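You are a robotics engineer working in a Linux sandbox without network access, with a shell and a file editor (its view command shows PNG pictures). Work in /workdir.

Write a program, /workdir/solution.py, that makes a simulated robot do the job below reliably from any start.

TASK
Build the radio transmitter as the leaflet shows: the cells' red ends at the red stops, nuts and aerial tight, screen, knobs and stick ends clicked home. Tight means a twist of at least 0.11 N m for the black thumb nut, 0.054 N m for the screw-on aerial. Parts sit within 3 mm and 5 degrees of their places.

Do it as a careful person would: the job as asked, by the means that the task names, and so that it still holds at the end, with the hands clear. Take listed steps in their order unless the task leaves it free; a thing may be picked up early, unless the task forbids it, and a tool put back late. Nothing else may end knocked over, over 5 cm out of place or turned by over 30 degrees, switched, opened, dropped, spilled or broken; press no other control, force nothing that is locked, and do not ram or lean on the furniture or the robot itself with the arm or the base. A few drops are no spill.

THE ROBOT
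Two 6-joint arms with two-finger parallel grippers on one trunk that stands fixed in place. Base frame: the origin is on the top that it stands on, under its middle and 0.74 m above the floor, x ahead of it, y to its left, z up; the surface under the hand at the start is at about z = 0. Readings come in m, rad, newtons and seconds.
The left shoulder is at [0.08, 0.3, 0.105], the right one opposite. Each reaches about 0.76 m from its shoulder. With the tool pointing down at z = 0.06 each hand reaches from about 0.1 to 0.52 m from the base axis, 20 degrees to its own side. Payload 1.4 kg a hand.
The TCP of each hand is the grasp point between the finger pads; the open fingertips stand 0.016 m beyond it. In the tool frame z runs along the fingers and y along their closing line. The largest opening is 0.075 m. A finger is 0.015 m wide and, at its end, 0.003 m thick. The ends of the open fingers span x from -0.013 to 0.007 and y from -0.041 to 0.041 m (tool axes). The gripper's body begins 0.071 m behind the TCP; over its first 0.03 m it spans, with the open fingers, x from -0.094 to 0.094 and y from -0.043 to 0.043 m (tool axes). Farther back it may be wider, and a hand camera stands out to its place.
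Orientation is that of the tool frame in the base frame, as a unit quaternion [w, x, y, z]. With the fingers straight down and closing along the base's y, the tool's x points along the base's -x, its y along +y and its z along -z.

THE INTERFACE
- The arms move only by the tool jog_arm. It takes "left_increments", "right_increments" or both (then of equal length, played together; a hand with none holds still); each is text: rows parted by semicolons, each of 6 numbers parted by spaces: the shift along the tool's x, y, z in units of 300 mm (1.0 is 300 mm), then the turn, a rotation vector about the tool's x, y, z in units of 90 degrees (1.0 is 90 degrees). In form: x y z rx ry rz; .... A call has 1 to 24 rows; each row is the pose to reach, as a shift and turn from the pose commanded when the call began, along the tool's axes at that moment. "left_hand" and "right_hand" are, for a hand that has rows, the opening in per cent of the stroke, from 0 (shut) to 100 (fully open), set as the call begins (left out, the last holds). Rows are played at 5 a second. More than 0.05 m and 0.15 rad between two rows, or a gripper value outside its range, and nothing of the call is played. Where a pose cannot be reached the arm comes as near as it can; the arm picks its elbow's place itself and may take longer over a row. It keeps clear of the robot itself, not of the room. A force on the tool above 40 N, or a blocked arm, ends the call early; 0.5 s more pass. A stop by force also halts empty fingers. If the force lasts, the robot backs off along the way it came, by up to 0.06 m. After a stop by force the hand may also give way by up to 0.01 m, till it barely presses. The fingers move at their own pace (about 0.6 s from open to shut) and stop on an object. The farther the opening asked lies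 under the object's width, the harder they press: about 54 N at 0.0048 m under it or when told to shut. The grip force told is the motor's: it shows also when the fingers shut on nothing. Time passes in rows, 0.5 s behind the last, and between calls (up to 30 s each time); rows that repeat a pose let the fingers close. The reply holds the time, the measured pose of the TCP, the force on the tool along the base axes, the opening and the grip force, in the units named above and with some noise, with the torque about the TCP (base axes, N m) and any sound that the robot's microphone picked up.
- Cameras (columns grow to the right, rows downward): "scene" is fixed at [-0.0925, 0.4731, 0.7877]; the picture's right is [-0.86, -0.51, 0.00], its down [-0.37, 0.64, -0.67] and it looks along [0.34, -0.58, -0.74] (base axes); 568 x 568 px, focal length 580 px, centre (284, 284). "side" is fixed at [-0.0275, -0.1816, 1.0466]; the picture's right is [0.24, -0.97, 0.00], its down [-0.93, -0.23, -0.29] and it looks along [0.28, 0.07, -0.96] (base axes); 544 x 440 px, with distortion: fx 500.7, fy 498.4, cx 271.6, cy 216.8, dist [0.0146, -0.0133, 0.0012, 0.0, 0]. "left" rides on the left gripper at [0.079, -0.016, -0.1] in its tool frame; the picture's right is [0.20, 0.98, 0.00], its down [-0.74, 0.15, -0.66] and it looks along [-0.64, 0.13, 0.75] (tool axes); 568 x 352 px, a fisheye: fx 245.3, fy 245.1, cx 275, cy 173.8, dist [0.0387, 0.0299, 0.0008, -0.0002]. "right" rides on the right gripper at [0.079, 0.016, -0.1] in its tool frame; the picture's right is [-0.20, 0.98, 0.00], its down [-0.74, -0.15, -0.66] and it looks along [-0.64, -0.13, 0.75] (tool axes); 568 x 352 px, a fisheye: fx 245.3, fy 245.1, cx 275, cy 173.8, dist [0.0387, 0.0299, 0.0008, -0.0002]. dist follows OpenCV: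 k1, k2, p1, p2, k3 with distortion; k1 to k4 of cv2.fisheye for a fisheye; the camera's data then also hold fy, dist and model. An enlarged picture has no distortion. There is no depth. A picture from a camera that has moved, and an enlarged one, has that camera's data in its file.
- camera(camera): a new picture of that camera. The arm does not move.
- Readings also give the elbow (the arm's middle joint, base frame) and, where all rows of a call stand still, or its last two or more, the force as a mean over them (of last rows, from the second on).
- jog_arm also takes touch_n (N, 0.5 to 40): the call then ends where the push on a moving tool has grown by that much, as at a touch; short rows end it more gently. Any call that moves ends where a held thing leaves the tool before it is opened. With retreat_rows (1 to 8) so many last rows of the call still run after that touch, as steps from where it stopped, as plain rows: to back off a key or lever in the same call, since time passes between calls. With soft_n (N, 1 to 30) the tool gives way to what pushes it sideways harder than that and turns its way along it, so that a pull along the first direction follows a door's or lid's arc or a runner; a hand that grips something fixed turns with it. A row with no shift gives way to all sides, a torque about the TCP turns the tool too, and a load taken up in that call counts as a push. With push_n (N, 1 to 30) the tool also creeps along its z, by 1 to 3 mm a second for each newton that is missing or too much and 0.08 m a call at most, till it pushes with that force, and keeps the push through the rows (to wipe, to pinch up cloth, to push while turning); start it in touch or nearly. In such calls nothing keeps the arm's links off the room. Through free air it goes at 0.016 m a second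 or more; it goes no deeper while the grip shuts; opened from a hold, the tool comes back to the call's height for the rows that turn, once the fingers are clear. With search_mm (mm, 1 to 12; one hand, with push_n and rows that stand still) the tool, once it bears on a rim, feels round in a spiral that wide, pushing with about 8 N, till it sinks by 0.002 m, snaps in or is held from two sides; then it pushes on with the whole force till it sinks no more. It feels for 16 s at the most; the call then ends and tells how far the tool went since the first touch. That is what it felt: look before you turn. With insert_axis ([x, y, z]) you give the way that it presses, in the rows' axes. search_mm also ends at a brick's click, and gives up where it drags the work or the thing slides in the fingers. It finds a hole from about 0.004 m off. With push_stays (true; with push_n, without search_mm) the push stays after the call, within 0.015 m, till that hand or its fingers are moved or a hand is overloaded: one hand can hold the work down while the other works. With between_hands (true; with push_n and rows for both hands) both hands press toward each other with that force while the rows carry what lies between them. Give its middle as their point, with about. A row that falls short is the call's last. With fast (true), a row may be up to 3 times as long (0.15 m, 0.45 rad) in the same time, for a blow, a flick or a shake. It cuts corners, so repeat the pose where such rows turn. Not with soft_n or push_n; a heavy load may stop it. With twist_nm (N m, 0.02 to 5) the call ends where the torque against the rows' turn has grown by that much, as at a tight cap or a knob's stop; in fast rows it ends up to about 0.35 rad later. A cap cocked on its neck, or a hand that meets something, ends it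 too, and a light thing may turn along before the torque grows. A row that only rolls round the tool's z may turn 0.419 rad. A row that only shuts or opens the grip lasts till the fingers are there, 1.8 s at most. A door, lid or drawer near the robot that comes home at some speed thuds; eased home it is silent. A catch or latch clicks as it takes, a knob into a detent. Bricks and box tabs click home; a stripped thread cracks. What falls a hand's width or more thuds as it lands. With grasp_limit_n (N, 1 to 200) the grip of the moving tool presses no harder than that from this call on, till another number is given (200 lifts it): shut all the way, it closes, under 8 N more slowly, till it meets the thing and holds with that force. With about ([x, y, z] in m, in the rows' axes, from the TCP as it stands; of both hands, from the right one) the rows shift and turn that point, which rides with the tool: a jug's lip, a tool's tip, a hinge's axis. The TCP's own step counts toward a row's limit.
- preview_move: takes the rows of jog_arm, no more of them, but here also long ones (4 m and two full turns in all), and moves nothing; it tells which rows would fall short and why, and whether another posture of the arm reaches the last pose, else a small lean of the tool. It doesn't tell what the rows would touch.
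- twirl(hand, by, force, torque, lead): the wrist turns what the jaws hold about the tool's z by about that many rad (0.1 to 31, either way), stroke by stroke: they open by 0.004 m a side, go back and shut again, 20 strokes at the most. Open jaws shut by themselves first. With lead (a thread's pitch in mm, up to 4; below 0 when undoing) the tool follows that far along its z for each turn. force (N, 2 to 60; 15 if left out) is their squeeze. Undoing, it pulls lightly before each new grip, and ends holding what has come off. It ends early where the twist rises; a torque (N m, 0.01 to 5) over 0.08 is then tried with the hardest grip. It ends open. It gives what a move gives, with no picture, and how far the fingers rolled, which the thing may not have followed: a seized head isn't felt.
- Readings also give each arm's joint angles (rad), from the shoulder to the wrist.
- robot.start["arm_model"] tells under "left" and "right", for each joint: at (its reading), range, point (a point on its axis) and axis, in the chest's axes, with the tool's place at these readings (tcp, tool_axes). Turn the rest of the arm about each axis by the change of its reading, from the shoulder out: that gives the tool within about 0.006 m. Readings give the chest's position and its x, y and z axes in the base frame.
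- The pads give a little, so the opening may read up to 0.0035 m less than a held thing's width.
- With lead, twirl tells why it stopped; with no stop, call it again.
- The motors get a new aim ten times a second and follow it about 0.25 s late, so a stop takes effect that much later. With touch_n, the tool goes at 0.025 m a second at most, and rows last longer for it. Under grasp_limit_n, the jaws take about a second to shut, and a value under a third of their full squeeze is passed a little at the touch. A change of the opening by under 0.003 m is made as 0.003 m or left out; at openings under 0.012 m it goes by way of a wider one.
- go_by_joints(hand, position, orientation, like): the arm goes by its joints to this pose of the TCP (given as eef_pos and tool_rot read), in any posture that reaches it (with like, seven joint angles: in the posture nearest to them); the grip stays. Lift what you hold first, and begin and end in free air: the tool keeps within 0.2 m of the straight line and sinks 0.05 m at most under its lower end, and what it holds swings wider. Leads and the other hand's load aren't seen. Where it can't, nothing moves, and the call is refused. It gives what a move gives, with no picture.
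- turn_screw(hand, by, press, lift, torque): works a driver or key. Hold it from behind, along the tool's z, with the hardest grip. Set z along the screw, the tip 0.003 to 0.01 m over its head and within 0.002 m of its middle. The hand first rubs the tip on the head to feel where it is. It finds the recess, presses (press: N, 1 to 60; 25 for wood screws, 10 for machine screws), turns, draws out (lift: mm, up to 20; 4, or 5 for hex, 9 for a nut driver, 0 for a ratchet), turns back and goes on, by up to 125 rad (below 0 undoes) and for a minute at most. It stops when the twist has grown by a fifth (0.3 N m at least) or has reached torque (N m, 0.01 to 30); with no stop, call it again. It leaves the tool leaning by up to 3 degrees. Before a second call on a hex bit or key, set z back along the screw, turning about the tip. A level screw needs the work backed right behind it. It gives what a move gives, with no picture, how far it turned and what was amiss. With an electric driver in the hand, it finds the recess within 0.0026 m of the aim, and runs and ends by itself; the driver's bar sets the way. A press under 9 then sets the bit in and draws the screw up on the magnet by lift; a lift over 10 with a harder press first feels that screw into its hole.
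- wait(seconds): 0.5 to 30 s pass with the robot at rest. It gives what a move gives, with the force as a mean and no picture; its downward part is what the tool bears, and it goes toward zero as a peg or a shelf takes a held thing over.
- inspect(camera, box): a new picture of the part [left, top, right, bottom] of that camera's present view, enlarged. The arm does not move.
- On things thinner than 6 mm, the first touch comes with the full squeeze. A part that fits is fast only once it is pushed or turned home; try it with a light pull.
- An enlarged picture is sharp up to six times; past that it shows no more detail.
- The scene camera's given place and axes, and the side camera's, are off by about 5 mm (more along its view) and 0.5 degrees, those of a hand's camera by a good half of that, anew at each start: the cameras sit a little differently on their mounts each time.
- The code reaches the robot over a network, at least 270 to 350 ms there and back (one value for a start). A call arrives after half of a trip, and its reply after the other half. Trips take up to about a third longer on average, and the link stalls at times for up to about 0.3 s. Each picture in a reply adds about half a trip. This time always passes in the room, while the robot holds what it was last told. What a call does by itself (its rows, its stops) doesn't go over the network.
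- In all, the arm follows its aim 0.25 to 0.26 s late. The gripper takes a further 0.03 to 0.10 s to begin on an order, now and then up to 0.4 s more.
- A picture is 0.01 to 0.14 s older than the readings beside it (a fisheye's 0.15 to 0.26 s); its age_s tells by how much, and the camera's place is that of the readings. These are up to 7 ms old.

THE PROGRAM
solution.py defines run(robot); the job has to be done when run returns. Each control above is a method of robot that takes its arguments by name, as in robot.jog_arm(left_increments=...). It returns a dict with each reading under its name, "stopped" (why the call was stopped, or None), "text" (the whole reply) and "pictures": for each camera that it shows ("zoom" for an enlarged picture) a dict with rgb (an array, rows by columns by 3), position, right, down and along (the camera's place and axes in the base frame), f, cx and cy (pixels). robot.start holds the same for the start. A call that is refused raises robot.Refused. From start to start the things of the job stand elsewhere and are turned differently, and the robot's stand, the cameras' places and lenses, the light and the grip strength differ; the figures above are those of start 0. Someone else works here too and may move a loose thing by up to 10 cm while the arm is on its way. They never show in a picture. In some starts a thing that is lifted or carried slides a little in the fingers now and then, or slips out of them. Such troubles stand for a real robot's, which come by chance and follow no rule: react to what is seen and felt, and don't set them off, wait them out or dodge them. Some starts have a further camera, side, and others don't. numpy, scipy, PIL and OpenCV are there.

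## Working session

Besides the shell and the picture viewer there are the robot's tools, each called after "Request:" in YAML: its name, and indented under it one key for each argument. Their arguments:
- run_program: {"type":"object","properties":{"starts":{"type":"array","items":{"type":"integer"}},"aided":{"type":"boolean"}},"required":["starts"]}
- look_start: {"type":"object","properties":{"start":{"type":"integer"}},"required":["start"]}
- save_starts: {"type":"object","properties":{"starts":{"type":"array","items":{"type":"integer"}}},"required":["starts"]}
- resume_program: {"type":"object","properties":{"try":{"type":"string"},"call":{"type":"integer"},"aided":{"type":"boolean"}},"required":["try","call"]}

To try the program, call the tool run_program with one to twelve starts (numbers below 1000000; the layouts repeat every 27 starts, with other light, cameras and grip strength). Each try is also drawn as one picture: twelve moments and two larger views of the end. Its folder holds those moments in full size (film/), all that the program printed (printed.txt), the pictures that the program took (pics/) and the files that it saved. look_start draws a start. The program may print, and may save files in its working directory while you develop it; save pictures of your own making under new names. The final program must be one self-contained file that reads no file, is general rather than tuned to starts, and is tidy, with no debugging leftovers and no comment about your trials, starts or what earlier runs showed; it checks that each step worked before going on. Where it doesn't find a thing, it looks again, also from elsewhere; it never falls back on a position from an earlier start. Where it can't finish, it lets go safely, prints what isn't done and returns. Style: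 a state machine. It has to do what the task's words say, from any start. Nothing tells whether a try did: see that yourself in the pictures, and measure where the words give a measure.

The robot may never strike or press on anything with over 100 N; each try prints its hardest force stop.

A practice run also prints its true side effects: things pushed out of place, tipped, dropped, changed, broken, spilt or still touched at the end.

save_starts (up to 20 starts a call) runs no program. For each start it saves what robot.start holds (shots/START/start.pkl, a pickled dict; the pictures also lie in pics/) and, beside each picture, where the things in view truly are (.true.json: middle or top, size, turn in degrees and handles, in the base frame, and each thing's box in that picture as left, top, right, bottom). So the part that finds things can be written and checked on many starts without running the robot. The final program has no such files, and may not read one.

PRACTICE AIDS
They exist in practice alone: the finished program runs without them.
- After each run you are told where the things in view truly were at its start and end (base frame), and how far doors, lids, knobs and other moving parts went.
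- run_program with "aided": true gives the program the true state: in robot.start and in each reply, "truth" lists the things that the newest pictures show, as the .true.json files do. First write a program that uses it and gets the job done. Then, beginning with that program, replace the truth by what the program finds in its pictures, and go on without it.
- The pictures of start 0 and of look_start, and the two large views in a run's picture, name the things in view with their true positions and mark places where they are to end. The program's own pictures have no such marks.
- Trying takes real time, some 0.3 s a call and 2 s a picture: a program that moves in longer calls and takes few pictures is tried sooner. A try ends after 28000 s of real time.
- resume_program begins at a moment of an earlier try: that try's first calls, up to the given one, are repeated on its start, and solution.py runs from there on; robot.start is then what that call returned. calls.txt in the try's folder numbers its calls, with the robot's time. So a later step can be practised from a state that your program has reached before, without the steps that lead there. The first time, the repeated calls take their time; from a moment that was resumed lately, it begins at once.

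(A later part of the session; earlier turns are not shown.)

```bash
cd /workdir; cat src/h_plan.py src/g_hand.py
```

```text
# ---------------------------------------------------------------- choosing grips, places and ways

LIFT = 0.045


class Stance:
    """A hand at a part: the grip, the part's pose as it is held, the opening round it, and how awkward it all is."""

    def __init__(self, hand, grip, part, opening, cost):
        self.hand, self.grip, self.part, self.opening, self.cost = hand, grip, part, opening, cost
        self.tool = part @ grip.pose


class Planner:
    """Answers questions of reach and room for one state of the table; barred lists stances that have failed."""

    def __init__(self, hands, relief, barred=()):
        self.hands, self.relief, self.barred = hands, relief, barred

    @staticmethod
    def bones(frames):
        """Points along the arm from the middle of the upper arm to the wrist."""
        shoulder, elbow, wrist, neck = (frames[link, :, :3, 3] for link in (1, 2, 3, 4))
        bend = elbow + frames[2, :, :3, 0] * FOREARM[0] + frames[2, :, :3, 2] * 0.06
        return np.stack([(shoulder + elbow) / 2, elbow, bend, (2 * bend + wrist) / 3, (bend + 2 * wrist) / 3, wrist, neck], 1)

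    @staticmethod
    def own_room(frames, body):
        """How far the points of the hand are from the middle of the arm's own upper arm."""
        shoulder, upper = frames[1, :, None, :3, 3], frames[1, :, None, :3, 2]
        along = np.clip(((body - shoulder) * upper).sum(2, keepdims=True), 0, UPPER_ARM)
        return norm(body - shoulder - along * upper).min(1)

    def arm_room(self, frames):
        return self.relief.over(self.relief.wide, self.bones(frames)) - 0.045

    def elbow_room(self, frames, body):
        """How far the points of the hand keep outside the zone round the robot that its controller may forbid."""
        feet = [np.hypot(norm(body[..., :2] - hand.foot[:2]), np.maximum(body[..., 2] - 0.09, 0)).min(1) for hand in self.hands]
        return np.minimum(self.own_room(frames, body) - 0.048, np.min(feet, 0) - 0.066)

    def opening_at(self, hand, tool, grip):
        """The opening that leaves the hand most room at that pose, and a cost for how little that is."""
        relief, width, best = self.relief, grip.width, (None, np.inf)
        frames = hand.arm.links(hand.arm.joints(tool))
        for spare in (10 * MM, 7 * MM) if grip.rough else (14 * MM, 8 * MM, 4 * MM):
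            opening = min(width + spare, STROKE)
            body = carry(tool, HAND_BODY.at(opening))
            ends = carry(tool, np.vstack([FINGER_ENDS.at(between) for between in (width, (width + opening) / 2, opening + MM)]))
            if relief.over(relief.exact, ends) > 0.2 * MM and relief.over(relief.fine, body) > 2 * MM and self.arm_room(frames)[0] > 0:
                elbow_room = self.elbow_room(frames, np.vstack([body[::3], ends[::40]])[None])[0]
                headroom = relief.over(relief.coarse, body)
                cost = (25 * (14 * MM - spare) + 0.4 * (relief.over(relief.fine, ends) < 0.2 * MM)
                        + 0.6 * (headroom < 5 * MM) + 70 * max(0.015 - elbow_room, 0))
                if elbow_room > -0.015 and headroom > -0.04:
                    best = min(best, (opening, cost), key=lambda pair: pair[1])
            if best[1] < 0.2:
                break
        return best

    def is_barred(self, hand, tool):
        return any(stance.hand is hand and norm(gap(stance.tool, tool) * [1, 1, 1, 0.04, 0.04, 0.04]) < 6 * MM for stance in self.barred)

    def stances(self, kind, grips, pose, lift, most_lean=52 * DEG, least_room=0.06):
        """For each hand and grip, the best stance at a part from which it can be lifted that far."""
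        found, parts = {}, kind.spins(pose)
        tools = parts[None] @ np.array([grip.pose for grip in grips])[:, None]
        leans = np.arccos(np.clip(-tools[..., 2, 2], -1, 1))
        raised = tools.copy()
        raised[..., 2, 3] += lift
        for hand in self.hands:
            joints = hand.arm.joints(np.stack([tools, raised]).reshape(-1, 4, 4)).reshape((2,) + leans.shape + (6,))
            room = joint_room(joints).min(0)
            costs = 0.3 * leans + 0.06 * np.abs(joints[0, ..., 5]) + 4 * np.maximum(0.3 - room, 0)
            costs[(room < least_room) | (leans > most_lean) | (np.abs(tools[..., 2, 1]) > 0.3)] = np.inf
            for number, grip in enumerate(grips):
                best = None
                for spin in np.argsort(costs[number]):
                    cost = costs[number, spin] + grip.cost
                    if cost >= (best.cost if best else np.inf):
                        break
                    opening, tightness = self.opening_at(hand, tools[number, spin], grip)
                    if cost + tightness < (best.cost if best else np.inf) and not self.is_barred(hand, tools[number, spin]):
                        best = Stance(hand, grip, parts[spin], opening, cost + tightness)
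                if best:
                    found[hand, grip] = best
        return found

    def free_spots(self, radius, count):
        """Well-spread points within easy reach that have that much bare table round them."""
        bare = cv2.distanceTransform((self.relief.coarse[::2, ::2] < 2 * MM).astype(np.uint8), cv2.DIST_L2, 5) * 4 * MM
        points = np.stack(np.indices(bare.shape), 2) * 4 * MM + Relief.CORNER
        reach = np.array([norm(points - hand.foot[:2]) for hand in self.hands])
        merit = (np.minimum(bare, radius + 0.05) - 0.3 * np.maximum(np.abs(reach - 0.29).min(0) - 0.05, 0)
                 - 0.2 * np.maximum(reach.max(0) - 0.38, 0))
        merit[(bare < radius) | (points[..., 0] < 0.1) | (reach.min(0) > 0.46)] = -np.inf
        spots = []
        while len(spots) < count and merit.max() > -np.inf:
            spots.append(points[np.unravel_index(merit.argmax(), merit.shape)])
            merit[norm(points - spots[-1]) < 0.06] = -np.inf
        return spots

    def transfer(self, thing, goals):
        """The stances to take and to leave a part with, on the easiest way to one of the goal stances."""
        kind, pose = thing.kind, thing.rested
        here = self.stances(kind, kind.grips, pose, LIFT)
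        ways = {key: (stance.cost, stance) for key, stance in goals.items()}

        def easiest():
            return min(((here[key].cost + ways[key][0], here[key], ways[key][1]) for key in here if key in ways),
                       key=lambda way: way[0], default=(np.inf, None, None))

        if easiest()[0] > 1.8 and goals:
            grips = kind.grips
            if abs(pose[2, 2]) < 0.7 and kind.rough_grips and min([9] + [stance.cost for stance in here.values()]) > 1.2:
                here.update(self.stances(kind, kind.rough_grips, pose, LIFT))
                grips = grips + list({grip: None for _, grip in here if grip.rough})
            stops = self.stops(thing, grips)
            for stop in stops * 4:
                onward = [stance.cost + ways[key][0] for key, stance in stop.items() if key in ways and not stance.grip.rough]
                for key, stance in stop.items() if onward else ():
                    cost = min(onward) + stance.cost + 1
                    if cost < ways.get(key, (np.inf,))[0]:
                        ways[key] = cost, stance
        return easiest()[1:]

    def stops(self, thing, grips):
        """The stances at places on the table where the part could be set down on its way."""
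        kind = thing.kind
        rests = [rest for rest in kind.stances if rest is kind.stances[0] or thing.pose[2, 2] < 0.7 and abs(rest[2, 2]) < 0.7]
        stops = []
        for spot in self.free_spots(kind.size / 2 + 8 * MM, 9):
            for rest in rests:
                lying = abs(rest[2, 2]) < 0.7
                for yaw in np.arange(0, 360 if lying else 360 / (kind.turns or 8), 45) * DEG:
                    stops.append(self.stances(kind, grips if lying else kind.grips, frame(rot_z(yaw), [*spot, 0]) @ rest, LIFT,
                                              least_room=0.16))
        return stops

    def leeway(self, hand, path, opening, margin):
        """How much room the arm and its load have to spare at rows of joint angles; below zero it isn't enough."""
        frames = hand.arm.links(path)
        points = [HAND_BODY.at(opening)[::2], HAND_ROUGH.at(opening)]
        if hand.load:
            points.append(carry(hand.in_hand, hand.load.shape.points[::12]))
        points = np.vstack(points) @ frames[6, :, :3, :3].transpose(0, 2, 1) + frames[6, :, None, :3, 3]
        other = hand.body.other(hand)
        theirs = np.vstack([self.bones(other.arm.links(other.joints))[0], carry(other.pose, HAND_BODY.at(other.opening)[::16]),
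                            carry(other.pose, HAND_ROUGH.at(other.opening)[::16])])
        apart = cKDTree(theirs).query(np.concatenate([points[:, ::8], self.bones(frames)], 1), distance_upper_bound=0.1)[0].min(1)
        return np.min([self.relief.over(self.relief.coarse, points) - margin, self.arm_room(frames),
                       self.elbow_room(frames, points[:, ::3]) + 0.018 - 2 * min(margin, 0.01), apart - 0.06, 0.2 * (joint_room(path) - 0.02)], 0)

    def turning(self, hand, part, grip, opening):
        """The postures of the longest clear stroke that turns a part clockwise about its axis, through the present one."""
        angles = np.arange(-30, 31) * 0.14
        path = hand.arm.joints(np.array([part @ frame(rot_z(-angle)) @ grip.pose for angle in angles]), hand.play)
        frames = hand.arm.links(path)
        body = HAND_BODY.at(opening) @ frames[6, :, :3, :3].transpose(0, 2, 1) + frames[6, :, None, :3, 3]
        room = np.min([self.relief.over(self.relief.fine, body), self.arm_room(frames), self.elbow_room(frames, body[:, ::3]) - 5 * MM], 0)
        clear = (room >= min(room[30], 0)) & (joint_room(path) > 0.035) & (np.abs(path[:, 5] - path[30, 5] - angles) < 1.5)
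        before, after = (np.logical_and.accumulate(side).sum() for side in (clear[29::-1], clear[31:]))
        return path[30 - before:31 + after]

    def raised(self, hand, pose, opening, margin):
        """The joint angles on the way straight up from a pose till the hand is clear, or as clear as it gets."""
        path = hand.arm.joints(np.array([shifted(pose, height * UP) for height in np.arange(0, 0.13, 0.01)]))
        path = path[:max(np.logical_and.accumulate(joint_room(path) > 0.03).sum(), 1)]
        return list(path[:np.minimum(self.leeway(hand, path, opening, margin), 0).argmax() + 1])

    def passable(self, hand, path, opening, margin):
        """Whether a path is clear, once it has left a tight place in which it may begin."""
        leeway = np.minimum(self.leeway(hand, path, opening, margin), 0)
        return leeway[-1] == 0 and (leeway >= np.maximum.accumulate(leeway) - 2 * MM).all()

    def route(self, hand, pose, opening):
        """Waypoints from where the hand is to a pose: up, across by the joints, and down."""
        for margin in (0.02, 0.01, 4 * MM):
            up, down = self.raised(hand, hand.pose, opening, margin), self.raised(hand, pose, opening, margin)[::-1]
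            start, end = up[-1], down[0]
            for via in self.detours(start, end) if self.passable(hand, end[None], opening, margin) else ():
                corners = [start] + via + [end]
                path = np.vstack([np.linspace(a, b, int(np.abs(b - a).sum() / 0.06) + 2) for a, b in zip(corners, corners[1:])])
                if all(self.passable(hand, part, opening, margin) for part in (np.vstack([path[::5], end]), path)):
                    return up[2:-1:2] + up[1:][-1:] + via + down[:-1:2] + down[-1:]
        return None

    @staticmethod
    def detours(start, end):
        yield []
        for lift in (0.15, 0.3, 0.5):
            yield [(start + end) / 2 - [0, lift, 0, 0, 0, 0]]
            yield [joints - [0, lift, 0, 0, 0, 0] for joints in (start, end)]
        for folded in ([0.1, 1.5, 1.2, 0], [-0.1, 1.7, 1.3, 0], [0.3, 1.1, 1.3, 0], [-0.4, 2.0, 1.0, 0]):
            for roll in ((start[5], end[5]), (start[5], start[5]), (end[5], end[5]), (0, 0)):
                yield [np.r_[joints[0], folded, turn] for joints, turn in zip((start, end), roll)]
        chance = np.random.default_rng(0)
        for _ in range(40):
            yield [(start + end) / 2 + chance.normal(0, [0.3, 0.3, 0.3, 0.3, 0.4, 0.7]) - [0, 0.25, 0, 0, 0, 0]]


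# ---------------------------------------------------------------- moving and looking with a hand

class Slip(Exception):
    """The load has left the fingers."""


class Hand:
    """One arm with its gripper and camera. All poses here are true ones, not the motors' readings."""

    def __init__(self, body, name, side):
        self.body, self.name, self.side = body, name, side
        self.foot = np.array([0.06, 0.3 * side, 0.105])
        self.joints, self.aim, self.sag, self.play = None, None, np.zeros(6), 0.0
        self.load, self.in_hand, self.anchor, self.grip = None, None, None, None
        self.cast = np.ones(3, np.float32)
        self.read(body.reply)
        self.lens = Picture(body.reply["pictures"][name])
        self.arm = Arm(self.foot, inverse(self.reading) @ self.lens.pose)

    def read(self, reply):
        w, x, y, z = reply[self.name + "_tool_rot"]
        self.reading = frame(Rotation.from_quat([x, y, z, w]).as_matrix(), reply[self.name + "_eef_pos"])
        self.opening = reply[self.name + "_opening"]
        self.swing_to(joints_for(shifted(self.reading, -self.foot)))

    def swing_to(self, joints):
        if self.joints is not None:
            self.play = float(np.clip(self.play + self.joints[0] - joints[0], -PLAY, PLAY))
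        self.joints = joints

    @property
    def pose(self):
        return self.arm.links(self.joints, self.play)[6, 0]

    @property
    def eye(self):
        return self.pose @ self.arm.camera()

    def fingers(self):
        """The fingers as things that hide others."""
        pose = self.pose
        return [(solids, pose @ frame(None, [0, side * self.opening / 2, 0])) for side, solids in FINGER_SOLIDS.items()]

    def bones(self, whole=True):
        """Points along the middle of the arm up to its elbow, or of the whole arm and its hand."""
        frames = self.arm.links(self.joints)[:, 0]
        shoulder, elbow, wrist = frames[1:4, :3, 3]
        corners = [shoulder * [1, 1, 0.4], shoulder, elbow]
        if whole:
            corners += [carry(frames[2], [FOREARM[0], 0, 0.06]), wrist, *carry(frames[6], np.array([
                [-44, 0, -150], [55, 0, -105], [-50, 0, -70], [-20, 0, -30]]) * MM)]
        return np.vstack([np.linspace(start, end, 6) for start, end in zip(corners, corners[1:])])

    def joints_to(self, pose):
        joints = self.arm.joints(pose, self.play)
        swing = joints[0] - self.joints[0]
        return joints if abs(swing) < 0.04 * DEG else self.arm.joints(pose, -math.copysign(PLAY, swing))

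    def take_aim(self):
        """Tells the motors to stay where they are, so that their aim is known again."""
        if self.aim is None:
            self.aim, reply = self.joints, self.body.reply
            with contextlib.suppress(self.body.robot.Refused):
                self.body.call("go_by_joints", hand=self.name, position=reply[self.name + "_eef_pos"],
                               orientation=reply[self.name + "_tool_rot"], like=reply[self.name + "_joint angles"])

    def rows(self, start, joints):
        """The text of the rows that lead from one posture through the others."""
        steps = inverse(chain(start)[6, 0]) @ chain(joints)[6]
        numbers = np.c_[steps[:, :3, 3] / 0.3, rotvec(steps[:, :3, :3]) / (np.pi / 2)]
        return {self.name + "_increments": ";".join(" ".join(f"{n:.6f}" for n in row) for row in numbers)}

    def reaches(self, pose):
        """Whether the robot's controller lets the hand take that pose."""
        self.take_aim()
        rows = self.rows(self.aim, np.linspace(self.aim, self.joints_to(pose), 5)[1:])
        return "no clear posture" not in self.body.robot.preview_move(**rows)["text"]

    def send(self, aims, opening=None, **options):
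        """Plays rows of aims for the motors, and tells why they were stopped, if they were."""
        self.take_aim()
        if opening is not None:
            options[self.name + "_hand"] = float(np.clip(100 * opening / STROKE, 0, 100))
        aims = in_rows([self.aim, *aims], 0.049, 0.42 if options.get("fast") else 0.147)
        for first in range(0, len(aims), 24):
            rows = np.array(aims[first:first + 24])
            stopped = self.body.call("jog_arm", **self.rows(self.aim, rows), **options)["stopped"]
            self.aim = None if stopped else rows[-1]
            if self.load and self.opening < self.grip.width - 6 * MM:
                raise Slip
            if stopped:
                return stopped
        return None

    def aims_for(self, path, force=0.0):
        """The motors' aims that take the joints along a path while the tool bears down with a force, in N."""
        earlier = np.vstack([[self.joints] * 4, path])[:len(path)]
        if len(path) > 4:
            self.swing_to(earlier[-1])
        return list(path + lead_for(path - earlier) - self.sag + strain_for(path, -force * UP))

    def follow(self, path, opening=None, rest=0, free=True):
        """Takes the joints along a path; in free air it also learns how far they sag."""
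        self.take_aim()
        aims = self.aims_for(path)
        stopped = self.send(aims + aims[-1:] * rest, opening)
        if free and not stopped:
            miss = self.joints - path[-1]
            self.sag = self.sag + 0.12 * np.clip(miss, -2 * TRAIL, 2 * TRAIL)
            if np.abs(miss).max() > 1.5 * DEG:
                self.aim = None
        return stopped

    def stroke(self, path, opening, force=0.0, **options):
        """Opens or shuts the fingers, then takes the joints along a path."""
        self.take_aim()
        return self.send([self.aim] + self.aims_for(path, force), opening, **options)

    def travel(self, waypoints, opening=None):
        """Goes by the joints through the waypoints."""
        return self.follow(np.array(in_rows([self.joints, *waypoints], 0.043, 0.135)), opening, 1)

    def glide(self, pose, stride=0.02, free=True):
        """Goes straight toward the pose, and gives the step that is left to it."""
        start = self.pose
        step = gap(pose, start)
        count = int(max(norm(step[:3]) / stride, norm(step[3:]) / 0.1)) + 1
        path = [self.arm.joints(nudged(start, step * share), self.play) for share in np.arange(1, count) / count]
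        self.follow(np.array(path + [self.joints_to(pose)]), rest=count > 1, free=free)
        return gap(pose, self.pose)

    def settle(self, pose, within=0.5 * MM, tries=4, free=True):
        """Takes up what the soft joints have left of the way to the pose."""
        step = gap(pose, self.pose)
        for _ in range(tries):
            square = norm(step[3:]) < 0.5 * DEG
            if norm(step[:3] * [1, 1, 0.6]) < within and square:
                break
            self.glide(shifted(self.pose, step[:3]) if square else pose, free=free)
            step = gap(pose, self.pose)
        return step

    def press(self, force, rows=3):
        """Bears down on what is under the tool with that force, in N; with none it just stands there."""
        self.take_aim()
        aim = self.joints - self.sag + strain_for(self.joints, -force * UP)
        return self.send([*np.linspace(self.aim, aim, rows + 1)[1:], aim])

    def rub(self, force, radius):
        """Bears down while going round in a spiral, so that a load finds its way off a rim."""
        strain, pose = strain_for(self.joints, -force * UP) - self.sag, self.pose
        shares = np.r_[np.linspace(0.3, 1, 22), 0, 0]
        poses = [nudged(pose, share * np.array([radius * np.cos(turn), radius * np.sin(turn), 0, 0, 0, 2 * DEG * np.sin(0.6 * turn)]))
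                 for turn, share in enumerate(shares)]
        return self.send(list(self.arm.joints(np.array(poses), self.play) + strain))

    def set_opening(self, opening, rows=2, **options):
        self.take_aim()
        return self.send([self.aim] * rows, opening, **options)

    def picture(self, points, margin=0.0):
        """A picture enlarged to the points and a margin in m round them."""
        self.lens.pose = self.eye
        points = np.atleast_2d(points)
        pixels = np.clip(self.lens.project(points), 0, self.lens.size)
        margin *= self.lens.focal[0] / norm(points.mean(0) - self.lens.pose[:3, 3])
        side = np.clip(np.ptp(pixels, axis=0).max() + 2 * margin, 64, 300)
        corner = np.clip((pixels.min(0) + pixels.max(0) - side) / 2, 0, self.lens.size - side)
        box = [int(n) for n in (*corner, *(corner + side))]
        data = self.body.robot.inspect(camera=self.name, box=box)["pictures"]["zoom"]
        picture = Picture(data)
        picture.pose, picture.hand, picture.joints, picture.play = self.eye, self, self.joints, self.play
        picture.tool, picture.fingers, picture.cast = self.pose, self.fingers(), self.cast
        picture.bones = np.vstack([self.bones(False), self.body.other(self).bones()])
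        return picture


class Body:
    """The robot's two hands, its last reply, and how many clicks it has heard."""

    def __init__(self, robot):
        self.robot, self.reply, self.clicks = robot, robot.start, 0
        self.hands = [Hand(self, "left", 1), Hand(self, "right", -1)]

    def call(self, control, **arguments):
        self.reply = getattr(self.robot, control)(**arguments)
        heard = self.reply["text"].partition("heard:")[2]
        self.clicks += "snap" in heard or "click" in heard
        for hand in self.hands:
            hand.read(self.reply)
        return self.reply

    def overview(self, camera):
        """A picture from one of the fixed cameras."""
        picture = Picture(self.robot.camera(camera=camera)["pictures"][camera])
        picture.hand, picture.joints, picture.fingers, picture.cast = None, None, [], np.ones(3, np.float32)
        picture.bones = np.vstack([hand.bones() for hand in self.hands])
        return picture

    def other(self, hand):
        return self.hands[1 - self.hands.index(hand)]
```

```bash
cd /workdir; cat exp/tight.py; cat src/z_dev.py; cat tools/build.sh
```

```text
def _truth(j):
    p = j.hand.picture(carry(j.seat, circle(0, 0, 0, 110, 8))); s = j.seat[:3, 3]
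    note('TRUTH', *[(t['name'][-9:], t['centre'], t['yaw'], t['tilt']) for t in p.truth or [] if 'face' in t['name'] or norm(np.array(t['centre'][:2]) - s[:2]) < .012])
    fit = match(p, j.thing.shape, [j.seat], spread_of([0.7, 0.7, 4], [1, 1, 2]), j.sight.screens(p, j.thing)); note('fit', fit.score, gap(fit.pose, j.seat) * SC)
    j.locate_work(p)
def _tighten(self):
    hand = self.hand; n = DEV['nth'] = DEV.get('nth', 0) + 1
    levels = {1: (.08, .11, .14, .17, .2, .25, .3, .4, .5), 2: (.16, .16, .16)}.get(n, (.05, .07, .09, .11, .14, .18, .25, .35)) if self.step.kind is NUT else (.05, .07, .09, .11, .14, .18, .25, .35)
    for level in levels:
        self.turn_back(max(len(self.turning) // 2 - 3, 0)); _truth(self)
        hand.set_opening(0, 3); hand.press(8)
        ahead = self.turning[self.along():][:9]
        path = np.vstack([np.linspace(start, end, 5)[1:] for start, end in zip(ahead, ahead[1:])])
        q = hand.joints[5]; stopped = hand.stroke(path, None, 8, twist_nm=level)
        note('LEVEL', level, bool(stopped), 'turned %.1f' % ((hand.joints[5] - q) / DEG), 'T', self.body.reply[hand.name + '_torque'], self.body.reply['text'].partition('heard:')[2][:40])
        hand.press(0, 1)
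        if not stopped or 'crack' in self.body.reply['text']: break
    self.turn_back(max(len(self.turning) // 2 - 3, 0)); _truth(self)
    return self.check
DEV['tighten'] = _tighten
_rd = Job.run_down
def _first(j, f=DEV['first']):
    r = f(j); j.steps[2:6] = []; return r
DEV['first'] = _first


# ================================================================ development only
import os, pickle, time, traceback
SC = np.array([1e3, 1e3, 1e3, 57.3, 57.3, 57.3])
np.set_printoptions(precision=2, suppress=True, linewidth=200)
DEV = dict(n=0, t0=time.time(), log=open('log.txt', 'w'), job=None, calls=0, pics=[])
def note(*a):
    j = DEV['job']
    print('%4d %6.1f' % (DEV['calls'], j.body.reply['time_s'] if j else 0), *[round(x, 3) if isinstance(x, float) else x for x in a], file=DEV['log'], flush=True)
def _wrap(owner, name):
    def deco(f):
        old = owner[name] if isinstance(owner, dict) else getattr(owner, name)
        new = lambda *a, **k: f(old, *a, **k)
        new.__name__ = name
        owner.__setitem__(name, new) if isinstance(owner, dict) else setattr(owner, name, new)
    return deco
@_wrap(Body, 'call')
def _(old, self, control, **k):
    DEV['calls'] += 1
    try: r = old(self, control, **k)
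    except Exception as e:
        note('REFUSED', control, str(e)[:200]); raise
    h = k.get('hand') or ('left' if 'left_increments' in k else 'right')
    extra = {a: b for a, b in k.items() if 'increments' not in a}
    if r['stopped'] or 'heard' in r['text'] or extra.get(h + '_hand') == 0 and 'twist_nm' not in extra:
        txt = ' | '.join(l for l in r['text'].split('\n') if not l.startswith(('left', 'right', 'chest', 'time_s', 'truth', 'stops so far')))
        note('  ', control, h, extra, 'F', r[h + '_force'], 'T', r[h + '_torque'][2], 'op', r[h + '_opening'], r[h + '_grip_force'], 'STOP' if r['stopped'] else '', txt[:420])
    return r
@_wrap(Hand, 'glide')
def _(old, self, pose, *a, **k):
    d = gap(pose, self.pose); r = old(self, pose, *a, **k); note('   glide', (d * SC)[:3], 'left', gap(pose, self.pose) * SC); return r
@_wrap(Hand, 'take_aim')
def _(old, self):
    if self.aim is None: note('   take_aim', self.name, 'sag', np.degrees(self.sag))
    return old(self)
@_wrap(Hand, 'travel')
def _(old, self, way, *a, **k):
    r = old(self, way, *a, **k); note('   travel', self.name, len(way), 'q', self.joints, 'left', gap(self.arm.links(way[-1], self.play)[6, 0], self.pose) * SC); return r
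def _flush():
    p = DEV.get('pic')
    if p is not None:
        os.makedirs('fits', exist_ok=True)
        im = (255 * (p.rgb / 255.) ** .75).astype(np.uint8); rec = []
        for (shape, fit), col in zip(p.drawn.values(), ((0, 255, 0), (255, 0, 255), (255, 255, 0), (0, 255, 255)) * 20):
            rec.append((shape.name, fit.pose, fit.score, fit.picture_pose))
            if hasattr(fit, 'outline'):
                keep = p.pose; p.pose = fit.picture_pose
                for u, v in np.clip(np.rint(fit.outline.drawn(fit.pose)[0]), 0, p.size - 1).astype(int): im[v, u] = col
                p.pose = keep
        cv2.imwrite('fits/%03d.jpg' % p.number, im[..., ::-1], [1, 92])
        pickle.dump(dict(data=p.data, hand=p.hand.name, joints=p.joints, play=p.play, pose=p.pose, tool=p.tool, opening=p.opening, fits=rec, state=p.state, truth=p.truth, mount=p.hand.arm.mount, errors=p.hand.arm.errors), open('fits/%03d.pkl' % p.number, 'wb'))
    DEV['pic'] = None
@_wrap(Picture, '__init__')
def _(old, self, data):
    old(self, data); self.data = data; self.drawn = {}
@_wrap(Hand, 'picture')
def _(old, self, *a, **k):
    _flush(); DEV['calls'] += 1; DEV['n'] += 1
    p = DEV['pic'] = old(self, *a, **k); p.number = DEV['n']; p.opening = self.opening; p.state = DEV.get('state'); p.truth = DEV.get('truth'); return p
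@_wrap(Body, 'overview')
def _(old, self, *a):
    DEV['calls'] += 1; return old(self, *a)
@_wrap(Fit, '__init__')
def _(old, self, picture, shape, *a, **k):
    old(self, picture, shape, *a, **k); self.picture_pose = picture.pose
    if id(shape) not in picture.drawn or picture.drawn[id(shape)][1].score < self.score: picture.drawn[id(shape)] = shape, self
Shape.name = '?'
for _k in list(globals().values()):
    if isinstance(_k, Kind): _k.shape.name = _k.name
@_wrap(globals(), 'trim_camera')
def _(old, hand):
    m = hand.arm.mount; r = old(hand); note('trim', hand.name, DEV['pic'].drawn[id(FINGER_RIMS)][1].score, gap(hand.arm.mount, m) * SC); return r
@_wrap(Sight, 'locate')
def _(old, self, picture, thing, *a, **k):
    b = thing.pose; r = old(self, picture, thing, *a, **k); f = picture.drawn[id(thing.shape)][1]; r_ = r; r = bool(r)
    note(' pic', picture.number, 'locate', thing.kind.name, r, f.score, f.count, 'moved', gap(thing.pose, b) * SC, 'z %.1f tilt %.2f' % (thing.pose[2, 3] * 1e3, np.degrees(np.arccos(min(thing.pose[2, 2], 1))))); return r_
@_wrap(Sight, 'weigh_load')
def _(old, self, picture, *a, **k):
    h = picture.hand; b = h.anchor; r = old(self, picture, *a, **k)
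    note(' pic', picture.number, 'load', h.load.kind.name, r, picture.drawn[id(h.load.shape)][1].score, 'off', gap(h.in_hand, b) * SC, 'SLID' if h.anchor is not b else ''); return r
@_wrap(Planner, 'transfer')
def _(old, self, thing, goals, *a, **k):
    t = time.process_time(); r = old(self, thing, goals, *a, **k)
    note('plan', thing.kind.name, thing.middle, len(goals), '%.1fs' % (time.process_time() - t), r[0] and [(s.hand.name, s.grip.lean, 'rough' * s.grip.rough, round(s.grip.width * 1e3), round(s.opening * 1e3), round(float(s.cost), 2), s.part[:3, 3]) for s in r]); return r
@_wrap(globals(), 'find')
def _(old, pictures, kind, known, chart, sway, least, *a):
    t = time.process_time(); r = old(pictures, kind, known, chart, sway, .5, *a)
    note('find', kind.name, len(pictures), '%.1fs' % (time.process_time() - t), *['%.2f %s z%.1f' % (w, x.middle[:2].round(3).tolist(), x.pose[2, 2]) for w, x in r[:4]]); return [x for x in r if x[0] > least]
@_wrap(globals(), 'merit')
def _(old, *a):
    r = old(*a)
    if DEV['state'][0] == 'approach': note('merit', r)
    return r
@_wrap(Job, 'sweep')
def _(old, self, *a):
    r = old(self, *a); c = self.chart; note('sweep', [p.number for p in r], 'wall', float(c.wall))
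    cv2.imwrite('chart%03d.png' % DEV['n'], np.dstack([c.puzzling * 255, c.bare * 90, np.clip(c.room[::4, ::4] * 900, 0, 255)]).astype(np.uint8)[::-1, ::-1]); return r
class _Robot:
    def __init__(s, r): s.r = r
    def __getattr__(s, n):
        f = getattr(s.r, n)
        if n not in ('camera', 'inspect'): return f
        def g(**k):
            r = f(**k); DEV['truth'] = r.get('truth'); return r
        return g
for _n in 'wake calibrate survey search recover track choose approach grasp reroute put_aside set_down carry align retry insert push start_thread run_down tighten check withdraw'.split():
    def _state(old, self, _n=_n):
        DEV['job'] = self
        if _n == 'wake' and 'first' in DEV: return DEV['first'](self)
        DEV['state'] = _n, self.steps[0].kind.name if self.steps else ''
        note('==', *DEV['state'], 'pat %.2f real %.0f cpu %.0f' % (self.patience, time.time() - DEV['t0'], time.process_time()), *(['h %.1f' % (self.height * 1e3)] if _n in ('push', 'start_thread', 'check', 'retry') else []))
        if _n == 'choose': _checkpoint(self)
        if DEV.get('stop', lambda j, s: 0)(self, _n) or os.path.exists('/workdir/stop.txt') or time.time() - DEV['t0'] > DEV.get('limit', 3000): return None
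        return DEV.get(_n, old)(self)
    _wrap(Job, _n)(_state)
@_wrap(Hand, 'press')
def _(old, self, force, *a):
    r = old(self, force, *a)
    if force: note('   press', force, gap(self.pose, DEV['job'].over_seat(0)) * SC)
    return r
@_wrap(Hand, 'rub')
def _(old, self, *a):
    r = old(self, *a); note('   rub', gap(self.pose, DEV['job'].over_seat(0)) * SC); return r
@_wrap(Hand, 'reaches')
def _(old, self, *a):
    r = old(self, *a); DEV['calls'] += 1
    if not r: note('   ORACLE bars', self.name, a[0][:3, 3])
    return r
@_wrap(Hand, 'stroke')
def _(old, self, path, *a, **k):
    q = self.joints[5]; r = old(self, path, *a, **k); note('   stroke', len(path), 'by %.2f' % (self.joints[5] - q), 'left', gap(self.arm.links(path[-1], self.play)[6, 0], self.pose) * SC); return r
@_wrap(Job, 'go')
def _(old, self, hand, pose, *a):
    r = old(self, hand, pose, *a)
    if not r: note('   NOGO', hand.name, pose[:3, 3])
    return r
@_wrap(Sight, 'refine')
def _(old, self, picture, thing, *a):
    r = old(self, picture, thing, *a); note('   guide', thing.kind.name, r.score, r.count, gap(r.pose, thing.pose) * SC); return r
@_wrap(globals(), 'match')
def _(old, picture, shape, poses, *a):
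    r = old(picture, shape, poses, *a)
    if DEV['state'][0] == 'check' and shape is DEV['job'].thing.shape: note('   seated?', shape.name, r.score, gap(r.pose, poses[0]) * SC)
    return r
def _checkpoint(j):
    os.makedirs('ck', exist_ok=True); cal = j.sight.calibration
    pickle.dump(dict(reading=[h.reading for h in j.body.hands], arms=[(h.arm.mount, h.arm.errors, h.play, h.lens.data) for h in j.body.hands], sightings=[cal.sightings[a] for a in cal.arms], spots=cal.spots, doubt=cal.doubt,
        things=[(t.kind.name, t.pose, t.doubt, t.spot) for t in j.things], steps=[STEPS.index(s) for s in j.steps], seated={STEPS.index(s): j.things.index(t) for s, t in j.seated.items()},
        casts=[h.cast for h in j.body.hands], chart=(np.packbits(j.chart.bare), np.packbits(j.chart.explained), j.chart.wall)), open('ck/%04d.pkl' % DEV['calls'], 'wb'))
def _resume(j):
    ck = pickle.load(open(DEV['ck'], 'rb')); cal = j.sight.calibration; kinds = {k.name: k for k in globals().values() if isinstance(k, Kind)}
    for h, (mount, errors, play, lens), s, cast in zip(j.body.hands, ck['arms'], ck['sightings'], ck['casts']):
        h.arm.mount, h.arm.errors, h.play, h.lens = mount, errors, play, Picture(lens); cal.sightings[h.arm] = s; h.cast[:] = cast
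    cal.spots, cal.doubt = ck['spots'], ck['doubt']
    for name, pose, doubt, spot in ck['things']:
        j.things.append(Thing(kinds[name], pose, doubt)); j.things[-1].spot = spot
    j.steps[:] = [STEPS[i] for i in ck['steps']]; j.seated.update({STEPS[s]: j.things[t] for s, t in ck['seated'].items()})
    c = j.chart; c.bare, c.explained = (np.unpackbits(x)[:c.x.size].reshape(c.x.shape) > 0 for x in ck['chart'][:2]); c.wall = ck['chart'][2]; c.update(j.things)
    DEV['calls'] = int(os.path.basename(DEV['ck'])[:4])
    return j.choose
if os.path.exists('/workdir/resume.txt'):
    DEV['ck'] = open('/workdir/resume.txt').read().strip(); DEV['first'] = _resume
_final = run
def run(robot):
    if 'ck' in DEV:
        for h, a in zip(('left', 'right'), pickle.load(open(DEV['ck'], 'rb'))['arms']):
            if h not in robot.start.setdefault('pictures', {}): robot.start['pictures'][h] = robot.camera(camera=h)['pictures'][h]
    try: _final(_Robot(robot))
    except Exception:
        note(traceback.format_exc()); print(traceback.format_exc()[-600:])
    _flush(); note('end real %.0f cpu %.0f' % (time.time() - DEV['t0'], time.process_time()))
#!/bin/bash
# build.sh [extra files]: final = src/[a-y]_*.py only
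cd /workdir; cat src/[a-y]_*.py "$@" > solution.py; python -m py_compile solution.py && wc -l solution.py
```

```bash
cd /workdir; cat src/c_parts.py
```

```text
# ---------------------------------------------------------------- the gripper (tool frame)

DOWN = np.diag([-1.0, 1.0, -1.0])
FINGERTIP = 16 * MM
STROKE = 75 * MM
FINGER_LEVELS, FINGER_BACK, FINGER_FRONT, FINGER_THICKNESS = np.array([
    [-63, -91, 9.0, 23.0], [-51, -91, 8.4, 22.0], [-48, -70, 8.2, 21.0], [-41, -55, 7.8, 18.0], [-30, -42, 7.4, 13.8],
    [-15, -29.7, 6.9, 8.0], [16, -5.75, 5.85, 2.8]]).T


def finger_ring(z, side):
    back, front, thickness = (np.interp(z, FINGER_LEVELS, row) for row in (FINGER_BACK, FINGER_FRONT, FINGER_THICKNESS))
    return oblong((back + front) / 2, side * thickness / 2, z, front - back, thickness)


def finger_outline(side):
    """The rim of an open finger as the hand's camera sees it."""
    rim = np.array([[-29.74, 0, -15], [-5.74, 0, 16], [5.85, 0, 16], [5.85, 2.82, 16], [6.8, 7.07, -12.12], [7.73, 17.64, -40]])
    return Line((rim * MM + [0, STROKE / 2, 0]) * [1, side, 1])


class Cloud:
    """Points on the gripper; those on the fingers move with the opening."""

    def __init__(self, levels, pitch, fixed=()):
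        fingers = [np.vstack([strewn(finger_ring(z, side), pitch) for z in levels]) for side in (-1, 1)]
        self.points = np.vstack(fingers + list(fixed))
        self.sides = np.zeros_like(self.points)
        self.sides[:2 * len(fingers[0]), 1] = np.repeat([-0.5, 0.5], len(fingers[0]))

    def at(self, opening):
        return self.points + self.sides * opening


FINGER_SOLIDS = {side: [Solid([finger_ring(low, side), finger_ring(high, side)], "dark")
                        for low, high in zip(FINGER_LEVELS, FINGER_LEVELS[1:])] for side in (-1, 1)}
FINGER_ENDS = Cloud(np.arange(16, -31, -2), 2.5)
HAND_BODY = Cloud([-30, -36, -42, -48, -51, -63], 9, [
    strewn(oblong(-44, 0, -68, 78, 90), 9), strewn(oblong(-52, 0, -112, 88, 58), 9), circle(-44, 0, -140, 60),
    strewn(oblong(30, 0, -112, 95, 36), 9), strewn(oblong(87, 0, -93, 1, 56), 9), strewn(oblong(100, 0, -108, 1, 56), 9)])
HAND_ROUGH = Cloud([16, 6, -4, -15, -24], 9, [])


# ---------------------------------------------------------------- the parts (z up from their feet)

def casing(top, length, width, colour):
    return Solid([oblong(0, 0, 0, length, width), oblong(0, 0, top - 0.6, length, width),
                  oblong(0, 0, top, length - 1.2, width - 1.2)], colour)


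def back_shell():
    pieces = [block(0, 0, 0, 3, 170, 140, "dark", 14, lines=False), Mark(oblong(0, 0, 0, 170, 140, 14)),
              Mark(oblong(0, 0, 17, 170, 140, 14)), Mark(oblong(0, 0, 17, 164, 134, 11))]
    outer, inner = oblong(0, 0, 0, 170, 140, 14), oblong(0, 0, 0, 164, 134, 11)
    for first in range(0, len(outer)):
        second = (first + 1) % len(outer)
        ring = np.array([outer[first], outer[second], inner[second], inner[first]])
        pieces.append(Solid([ring, ring + 17 * MM * UP], "dark", lines=False))
    pieces += fence(0, 52, 3, 14, 41.2, 29.2, 2.2, "dark")
    for side, pin in ((-1, -40), (1, 34)):
        pieces += fence(side * 42, 14, 3, 12, 49.2, 49.2, 2.2, "dark") + fence(side * 60, 52, 3, 15, 23.2, 23.2, 2.2, "dark")
        pieces += [rod(side * 74.5, -3, "dark", (3, 10), (17, 10)), rod(side * 74.5, -3, "dark", (17, 5), (48.5, 5), (52, 2.9)),
                   rod(pin, -28, "dark", (3, 12.6), (12.5, 12.6)), rod(pin, -28, "dark", (12.5, 4.1), (17, 4.1), (19.3, 2.4))]
        for end in (-1, 1):
            x = side * 35.5 + end * 22
            pieces += [block(x, -55.3, 3, 9.7, 8, 18.8, "dark"), block(x, -66, 3, 19, 8, 2.6, "dark"),
                       block(x, -44.6, 3, 19, 8, 2.6, "dark"),
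                       block(side * 35.5 + end * 34.3, -55.3, 3, 22.7, 2.5, 14, "red" if end > 0 else "silver")]
    return [piece.moved(frame(None, MM * UP)) for piece in pieces] + [block(0, 0, 0, 1, 150, 120, "dark", lines=False)]


def face_shell():
    pieces = [block(0, 0, 0, 22.8, 170, 140, "white", 14), block(0, 6, 22.8, 37.6, 12.1, 19.7, "white"),
              Mark(circle(0, 50.8, 22.8, 11.3), "dark"), Mark(oblong(0, -28, 22.8, 49.3, 18.1, 2.9), "dark")]
    for side in (-1, 1):
        pieces += [Mark(oblong(side * 42, 14, 22.8, 38.1, 38.1, 2.8), "dark"), Mark(circle(side * 60, 51.8, 22.8, 10.9), "dark"),
                   Mark(circle(side * 74.5, -3, 22.8, 5.8), "dark"), Mark(circle(side * 54, -28, 22.8, 11.1), "dark")]
    return pieces


def board():
    pieces = [block(0, 0, 0, 2, 134, 26, "green", 2.2), block(41.9, 0, 2, 7.6, 7, 22, "white"),
              Mark(circle(-40, 0, 2, 5.56)), Mark(circle(34, 0, 2, 5.56)), Mark(oblong(0, 0, 2, 30, 11), "dark", lines=False)]
    for x in (-54, 54):
        pieces += [block(x, 0, 2, 10.3, 12.7, 12.7, "silver"), rod(x, 0, "dark", (10.3, 8.1), (26.2, 8.1)),
                   rod(x, 0, "silver", (26.2, 5.85), (36.4, 5.85), (38, 3.75))]
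    return pieces + fence(0, 0, 2, 10, 31.1, 12.15, 2, "dark")


def screen():
    return [Solid([oblong(0, 0, 10, 55.8, 22.4), oblong(0, 0, 19.2, 55.8, 22.4), oblong(0, 0, 20, 54.2, 20.8)], "dark"),
            block(-25.1, 0, 0, 10, 4.8, 20.2, "dark"), block(25.1, 0, 0, 10, 4.8, 20.2, "dark"),
            block(0, 11.7, 12, 20, 40, 2.5, "orange"), Mark(oblong(0, -1.2, 20, 50, 15.2), "white")] + [
        Mark(oblong(x, -7.2 + height / 2, 20, 6, height), "dark")
        for x, height in ((-15.9, 5.7), (-5.5, 11.7), (5.0, 8.5), (15.5, 11.7))]


def cell():
    return [rod(0, 0, "green", (-32.25, 18), (22.1, 18)), rod(0, 0, "red", (22.1, 18), (32.25, 18)),
            Mark(circle(0, 0, 32.25, 7.5), "silver"), Mark(circle(0, 0, -32.25, 13.7), "silver")]


def toggle():
    return [casing(27.1, 16, 16, "green"), rod(0, 0, "silver", (27.1, 8), (36.4, 8)), rod(0, 0, "silver", (36.4, 3.5), (41, 3.5)),
            rod(0, 0, "dark", (41, 6.55), (49.5, 6.55), (51.5, 3.8))]


def module():
    return [casing(25.2, 34, 22, "orange"), rod(0, 0, "gold", (25.2, 8.9), (35.35, 8.9)),
            rod(0, 0, "gold", (35.35, 6), (42.3, 6), (44.3, 4))]


def gimbal(colour):
    return [casing(28.3, 42, 42, "dark"), block(0, 0, 28.3, 33.25, 35.1, 35.1, colour, 6), Mark(circle(0, 0, 33.25, 26.75)),
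            rod(0, 0, "dark", (33.25, 26.75), (36.25, 18.7), (37.25, 8), lines=False), rod(0, 0, "silver", (36.25, 8), (39.8, 8)),
            rod(0, 0, "silver", (39.8, 4), (48.3, 4), (49.5, 2.2))] + [
        Mark(circle(x, y, 33.5, 2.95, 8)) for x in (-13, 13) for y in (-13, 13)]


def nut():
    return [rod(0, 0, "dark", (0, 13.2), (8.5, 13.2)), rod(0, 0, "dark", (8.5, 21.6), (18, 21.6)),
            Mark(circle(0, 0, 0, 5.6)), Mark(circle(0, 0, 18, 5.6))]


def knob():
    return [rod(0, 0, "yellow", (0, 17.9), (11.4, 17.9)), rod(0, 0, "yellow", (11.4, 16.8), (13.7, 16.8), (14.75, 14.7)),
            Mark(circle(0, 0, 0, 6.6), "dark")]


def stick_end():
    return [rod(0, 0, "silver", (0, 12), (10.45, 12)), rod(0, 0, "silver", (10.45, 13.5), (20.8, 13.5)),
            Mark(circle(0, 0, 0, 5.2), "dark"), Mark(circle(0, 0, 20.8, 1.8, 8))]


def aerial():
    return [rod(0, 0, "gold", (0, 15.6), (9.3, 15.6)), rod(0, 0, "dark", (9.3, 15.2), (18.6, 15.2), (20.1, 12.4)),
            rod(0, 0, "dark", (20.1, 10.7), (51, 10.7), (55.4, 6.4))]


def cell_tray():
    return [block(0, 0, 0, 4, 63, 82, "white")] + [
        block(x, y + dy, 4, 12, 8, 2, "white", lines=False) for x in (-20, 20) for y in (-24, 24) for dy in (-10.3, 10.3)]


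class Grip:
    """A way to hold a part: the tool's pose in the part's frame and the width between the pads."""

    def __init__(self, pose, width, lean, cost, rough=False):
        self.pose, self.width, self.lean, self.cost, self.rough = pose, width, lean, cost, rough


class Kind:
    """A kind of thing. turns is how often it repeats about its z (0: round); sites are where the pads may go.

    A site is a point, the heading of the closing line, the width there, how far the fingertips reach
    past the point, and the leans of the tool from the part's z, all in mm and degrees.
    telltale is the colour that gives it away, the tones in which that shows, and the least and most mm2 of them.
    """

    def __init__(self, name, pieces, turns, telltale, sites=(), stances=((0, 0),), count=1):
        self.name, self.turns, self.telltale, self.count = name, turns, telltale, count
        self.shape = Shape(pieces, np.clip(np.ptp(Shape(pieces, 9).corners, axis=0).max() / (70 * MM), 0.5, 1.5))
        self.size = norm(self.shape.high - self.shape.low)
        self.skin = self.shape.skin(500 if self.size > 0.1 else 260)
        self.stances = [self.resting(rot_y(pitch * DEG) @ rot_z(roll * DEG)) for pitch, roll in stances]
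        self.grips = [grip for rank, site in enumerate(sites) for grip in self.grips_at(rank, *site)]
        self.rough_grips = [grip for rest in self.stances if not turns and abs(rest[2, 2]) < 0.7 for grip in self.fetches(rest)]

    def resting(self, turn):
        """The pose so turned that rests on the table with its middle over the origin."""
        middle = turn @ self.shape.middle
        return frame(turn, [-middle[0], -middle[1], -(self.shape.corners @ turn[2]).min()])

    def spins(self, pose):
        """The poses that the part can't be told from; a lying round part gets its y level."""
        if self.turns:
            angles = np.arange(self.turns) * 2 * np.pi / self.turns
        elif abs(pose[2, 2]) > 0.7:
            angles = np.arange(18) * 20 * DEG
        else:
            angles = math.atan2(pose[2, 1], pose[2, 0]) + np.array([0, np.pi])
        return np.array([pose @ frame(rot_z(angle)) for angle in angles])

    def nearest(self, pose, other):
        """Of the poses that the part can't be told from, the one that is turned most like the other."""
        return max(self.spins(pose), key=lambda spun: np.sum(spun[:3, :3] * other[:3, :3]))

    def grips_at(self, rank, point, closing, width, bite, leans):
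        for flip, lean in itertools.product((0,) if self.turns % 2 == 0 else (0, 180), leans):
            turn = rot_z((closing + flip - 90) * DEG) @ DOWN @ rot_y(lean * DEG)
            hand = np.vstack([cloud.at((width + 3) * MM) for cloud in (FINGER_ENDS, HAND_BODY)])
            for depth in np.arange(bite, -0.1, -0.5):
                pose = frame(turn, np.array(point) * MM) @ frame(None, [0, 0, depth * MM - FINGERTIP])
                tools = [spun @ pose for stance in self.stances for spun in self.spins(stance)]
                lowest = [carry(tool, FINGER_ENDS.at(width * MM))[:, 2].min() for tool in tools if tool[2, 2] < -0.6]
                if lowest and min(lowest) > 1.1 * MM and depth_in(self.shape.solids, carry(pose, hand)) < -0.2 * MM:
                    yield Grip(pose, width * MM, lean, 0.15 * rank)
                    break

    def fetches(self, rest):
        """Rough grips for a round part that lies in a tight place: tilted, by its ends, or askew."""
        across, length = self.grips[-1].width, self.shape.high[2] - self.shape.low[2]
        ways = [(0, tilt, across, 0.5) for tilt in (-15, 15)] + [(90, 0, length, 0.8)]
        ways += [(swing, 0, across + 2 * MM, 1.3) for swing in (-22, 22)]
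        ways += [(swing, 0, length + 1.5 * MM, 1.3) for swing in (70, 110) if length < 0.03]
        for (swing, tilt, width, cost), flip, lean in itertools.product(ways, (0, 180), (0, 20, -20, 38, -38, -48)):
            turn = rot_z((swing + flip) * DEG) @ DOWN @ rot_x(tilt * DEG) @ rot_y(lean * DEG)
            tool = frame(turn, carry(rest, self.shape.middle)) @ frame(None, [0, 0, -12 * MM])
            tool[2, 3] += max(1.1 * MM - carry(tool, FINGER_ENDS.at(width + 6 * MM))[:, 2].min(), 0)
            yield Grip(inverse(rest) @ tool, width, lean, cost, rough=True)


UPRIGHT = (0, 20, -20, 38, -38)
TURNING = (40, 70, -70, 90, -90, 110, -110, 140, -140, 160, -160, 180)
ACROSS = (90, -90, 70, -70, 110, -110, 52, -52, 128, -128)
LYING, ANY_SIDE = ((0, 0), (90, 0), (180, 0)), ((0, 0), (90, 0), (90, 90))
EVERY_WAY = UPRIGHT + TURNING
BACK = Kind("back shell", back_shell(), 1, ("dark", "dark grey light red", 9000, 50000))
FACE = Kind("face shell", face_shell(), 1, ("white", "light grey", 8000, 45000),
            [((0, 6, 30), 0, 12.1, 5.5, UPRIGHT), ((0, 6, 30), 90, 19.7, 5.5, UPRIGHT)])
BOARD = Kind("board", board(), 1, ("green", "green", 500, 5000),
             [((0, 0, 7), 90, 12.15, 4, UPRIGHT), ((0, 0, 7), 0, 31.1, 4, UPRIGHT)])
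SCREEN = Kind("screen", screen(), 1, ("orange", "orange yellow", 20, 500),
              [((0, 0, 15), 90, 24.1, 6, UPRIGHT), ((0, 0, 15), 0, 55.8, 6, EVERY_WAY)])
CELL = Kind("cell", cell(), 0, ("green", "green", 250, 2600),
            [((0, 0, z), 90, 18, 3, ACROSS) for z in (0, -6, 6, -13, 13)], ((90, 0),), 2)
TOGGLE = Kind("toggle", toggle(), 4, ("green", "green", 70, 1200), [((0, 0, 20), 90, 16, 5, EVERY_WAY)], ANY_SIDE[:2], 2)
MODULE = Kind("module", module(), 2, ("orange", "orange red yellow", 350, 2500),
              [((0, 0, 19), 90, 22, 4, EVERY_WAY), ((0, 0, 19), 0, 34, 4, EVERY_WAY)], ANY_SIDE)
RED_GIMBAL = Kind("red gimbal", gimbal("red"), 4, ("red", "red", 150, 1800), [((0, 0, 21), 90, 42, 5, EVERY_WAY)], ANY_SIDE[:2])
BLUE_GIMBAL = Kind("blue gimbal", gimbal("blue"), 4, ("dark", "dark grey light blue", 700, 7000),
                   [((0, 0, 21), 90, 42, 5, EVERY_WAY)], ANY_SIDE[:2])
NUT = Kind("thumb nut", nut(), 0, ("dark", "dark", 130, 1600), [((0, 0, 13.5), 90, 21.8, 5.5, EVERY_WAY)], LYING, 2)
KNOB = Kind("knob", knob(), 0, ("yellow", "yellow orange", 100, 700), [((0, 0, 8), 90, 17.9, 5, EVERY_WAY)], LYING, 2)
STICK_END = Kind("stick end", stick_end(), 0, ("silver", "light grey", 50, 700), [((0, 0, 15.5), 90, 13.5, 5, EVERY_WAY)], LYING, 2)
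AERIAL = Kind("aerial", aerial(), 0, ("gold", "orange yellow", 25, 350),
              [((0, 0, 13), 90, 15.3, 5, UPRIGHT), ((0, 0, 27), 90, 10.7, 4, (45,) + TURNING[1:])], ((0, 0), (93, 0)))
TRAY = Kind("cell tray", cell_tray(), 2, ("white", "light", 1500, 9000))
KINDS = (BACK, FACE, BOARD, RED_GIMBAL, BLUE_GIMBAL, MODULE, CELL, SCREEN, TOGGLE, KNOB, AERIAL, TRAY, NUT, STICK_END)


class Step:
    """A part's seat in the back shell's frame, and how high above it the part first meets its guide.

    on is the step whose part carries that guide, if the shell doesn't; push (N) or twist (N m) makes the part fast;
    short is how far above the seat the fingers have to let it go.
    """

    def __init__(self, kind, place, rise, on=None, push=0, twist=0, short=0, turn=None):
        self.kind, self.seat, self.rise = kind, frame(turn, np.array(place) * MM), rise * MM
        self.on, self.push, self.twist, self.short = on, push, twist, short * MM


BOARD_STEP, MODULE_STEP, FACE_STEP = Step(BOARD, (0, -28, 13.9), 6.5), Step(MODULE, (0, 52, 4.3), 11), Step(FACE, (0, 0, 18.2), 19)
GIMBAL_STEPS = [Step(RED_GIMBAL, (-42, 14, 4.3), 9), Step(BLUE_GIMBAL, (42, 14, 4.3), 9)]
STEPS = [BOARD_STEP, Step(SCREEN, (0, -28, 15.9), 8, BOARD_STEP, push=25),
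         *(Step(CELL, (x, -55.3, 19.8), 13, short=4, turn=rot_y(90 * DEG)) for x in (-35.5, 35.5)),
         *(Step(TOGGLE, (x, 52, 4.3), 12) for x in (-60, 60)), MODULE_STEP, *GIMBAL_STEPS, FACE_STEP,
         *(Step(NUT, (x, -3, 41), 12, twist=0.16) for x in (-74.5, 74.5)),
         *(Step(KNOB, (x, -28, 41.7), 10, BOARD_STEP, push=25) for x in (-54, 54)),
         *(Step(STICK_END, (x, 14, 44), 10, gimbal, push=25) for x, gimbal in zip((-42, 42), GIMBAL_STEPS)),
         Step(AERIAL, (0, 52, 41), 7.5, MODULE_STEP, twist=0.085)]
```

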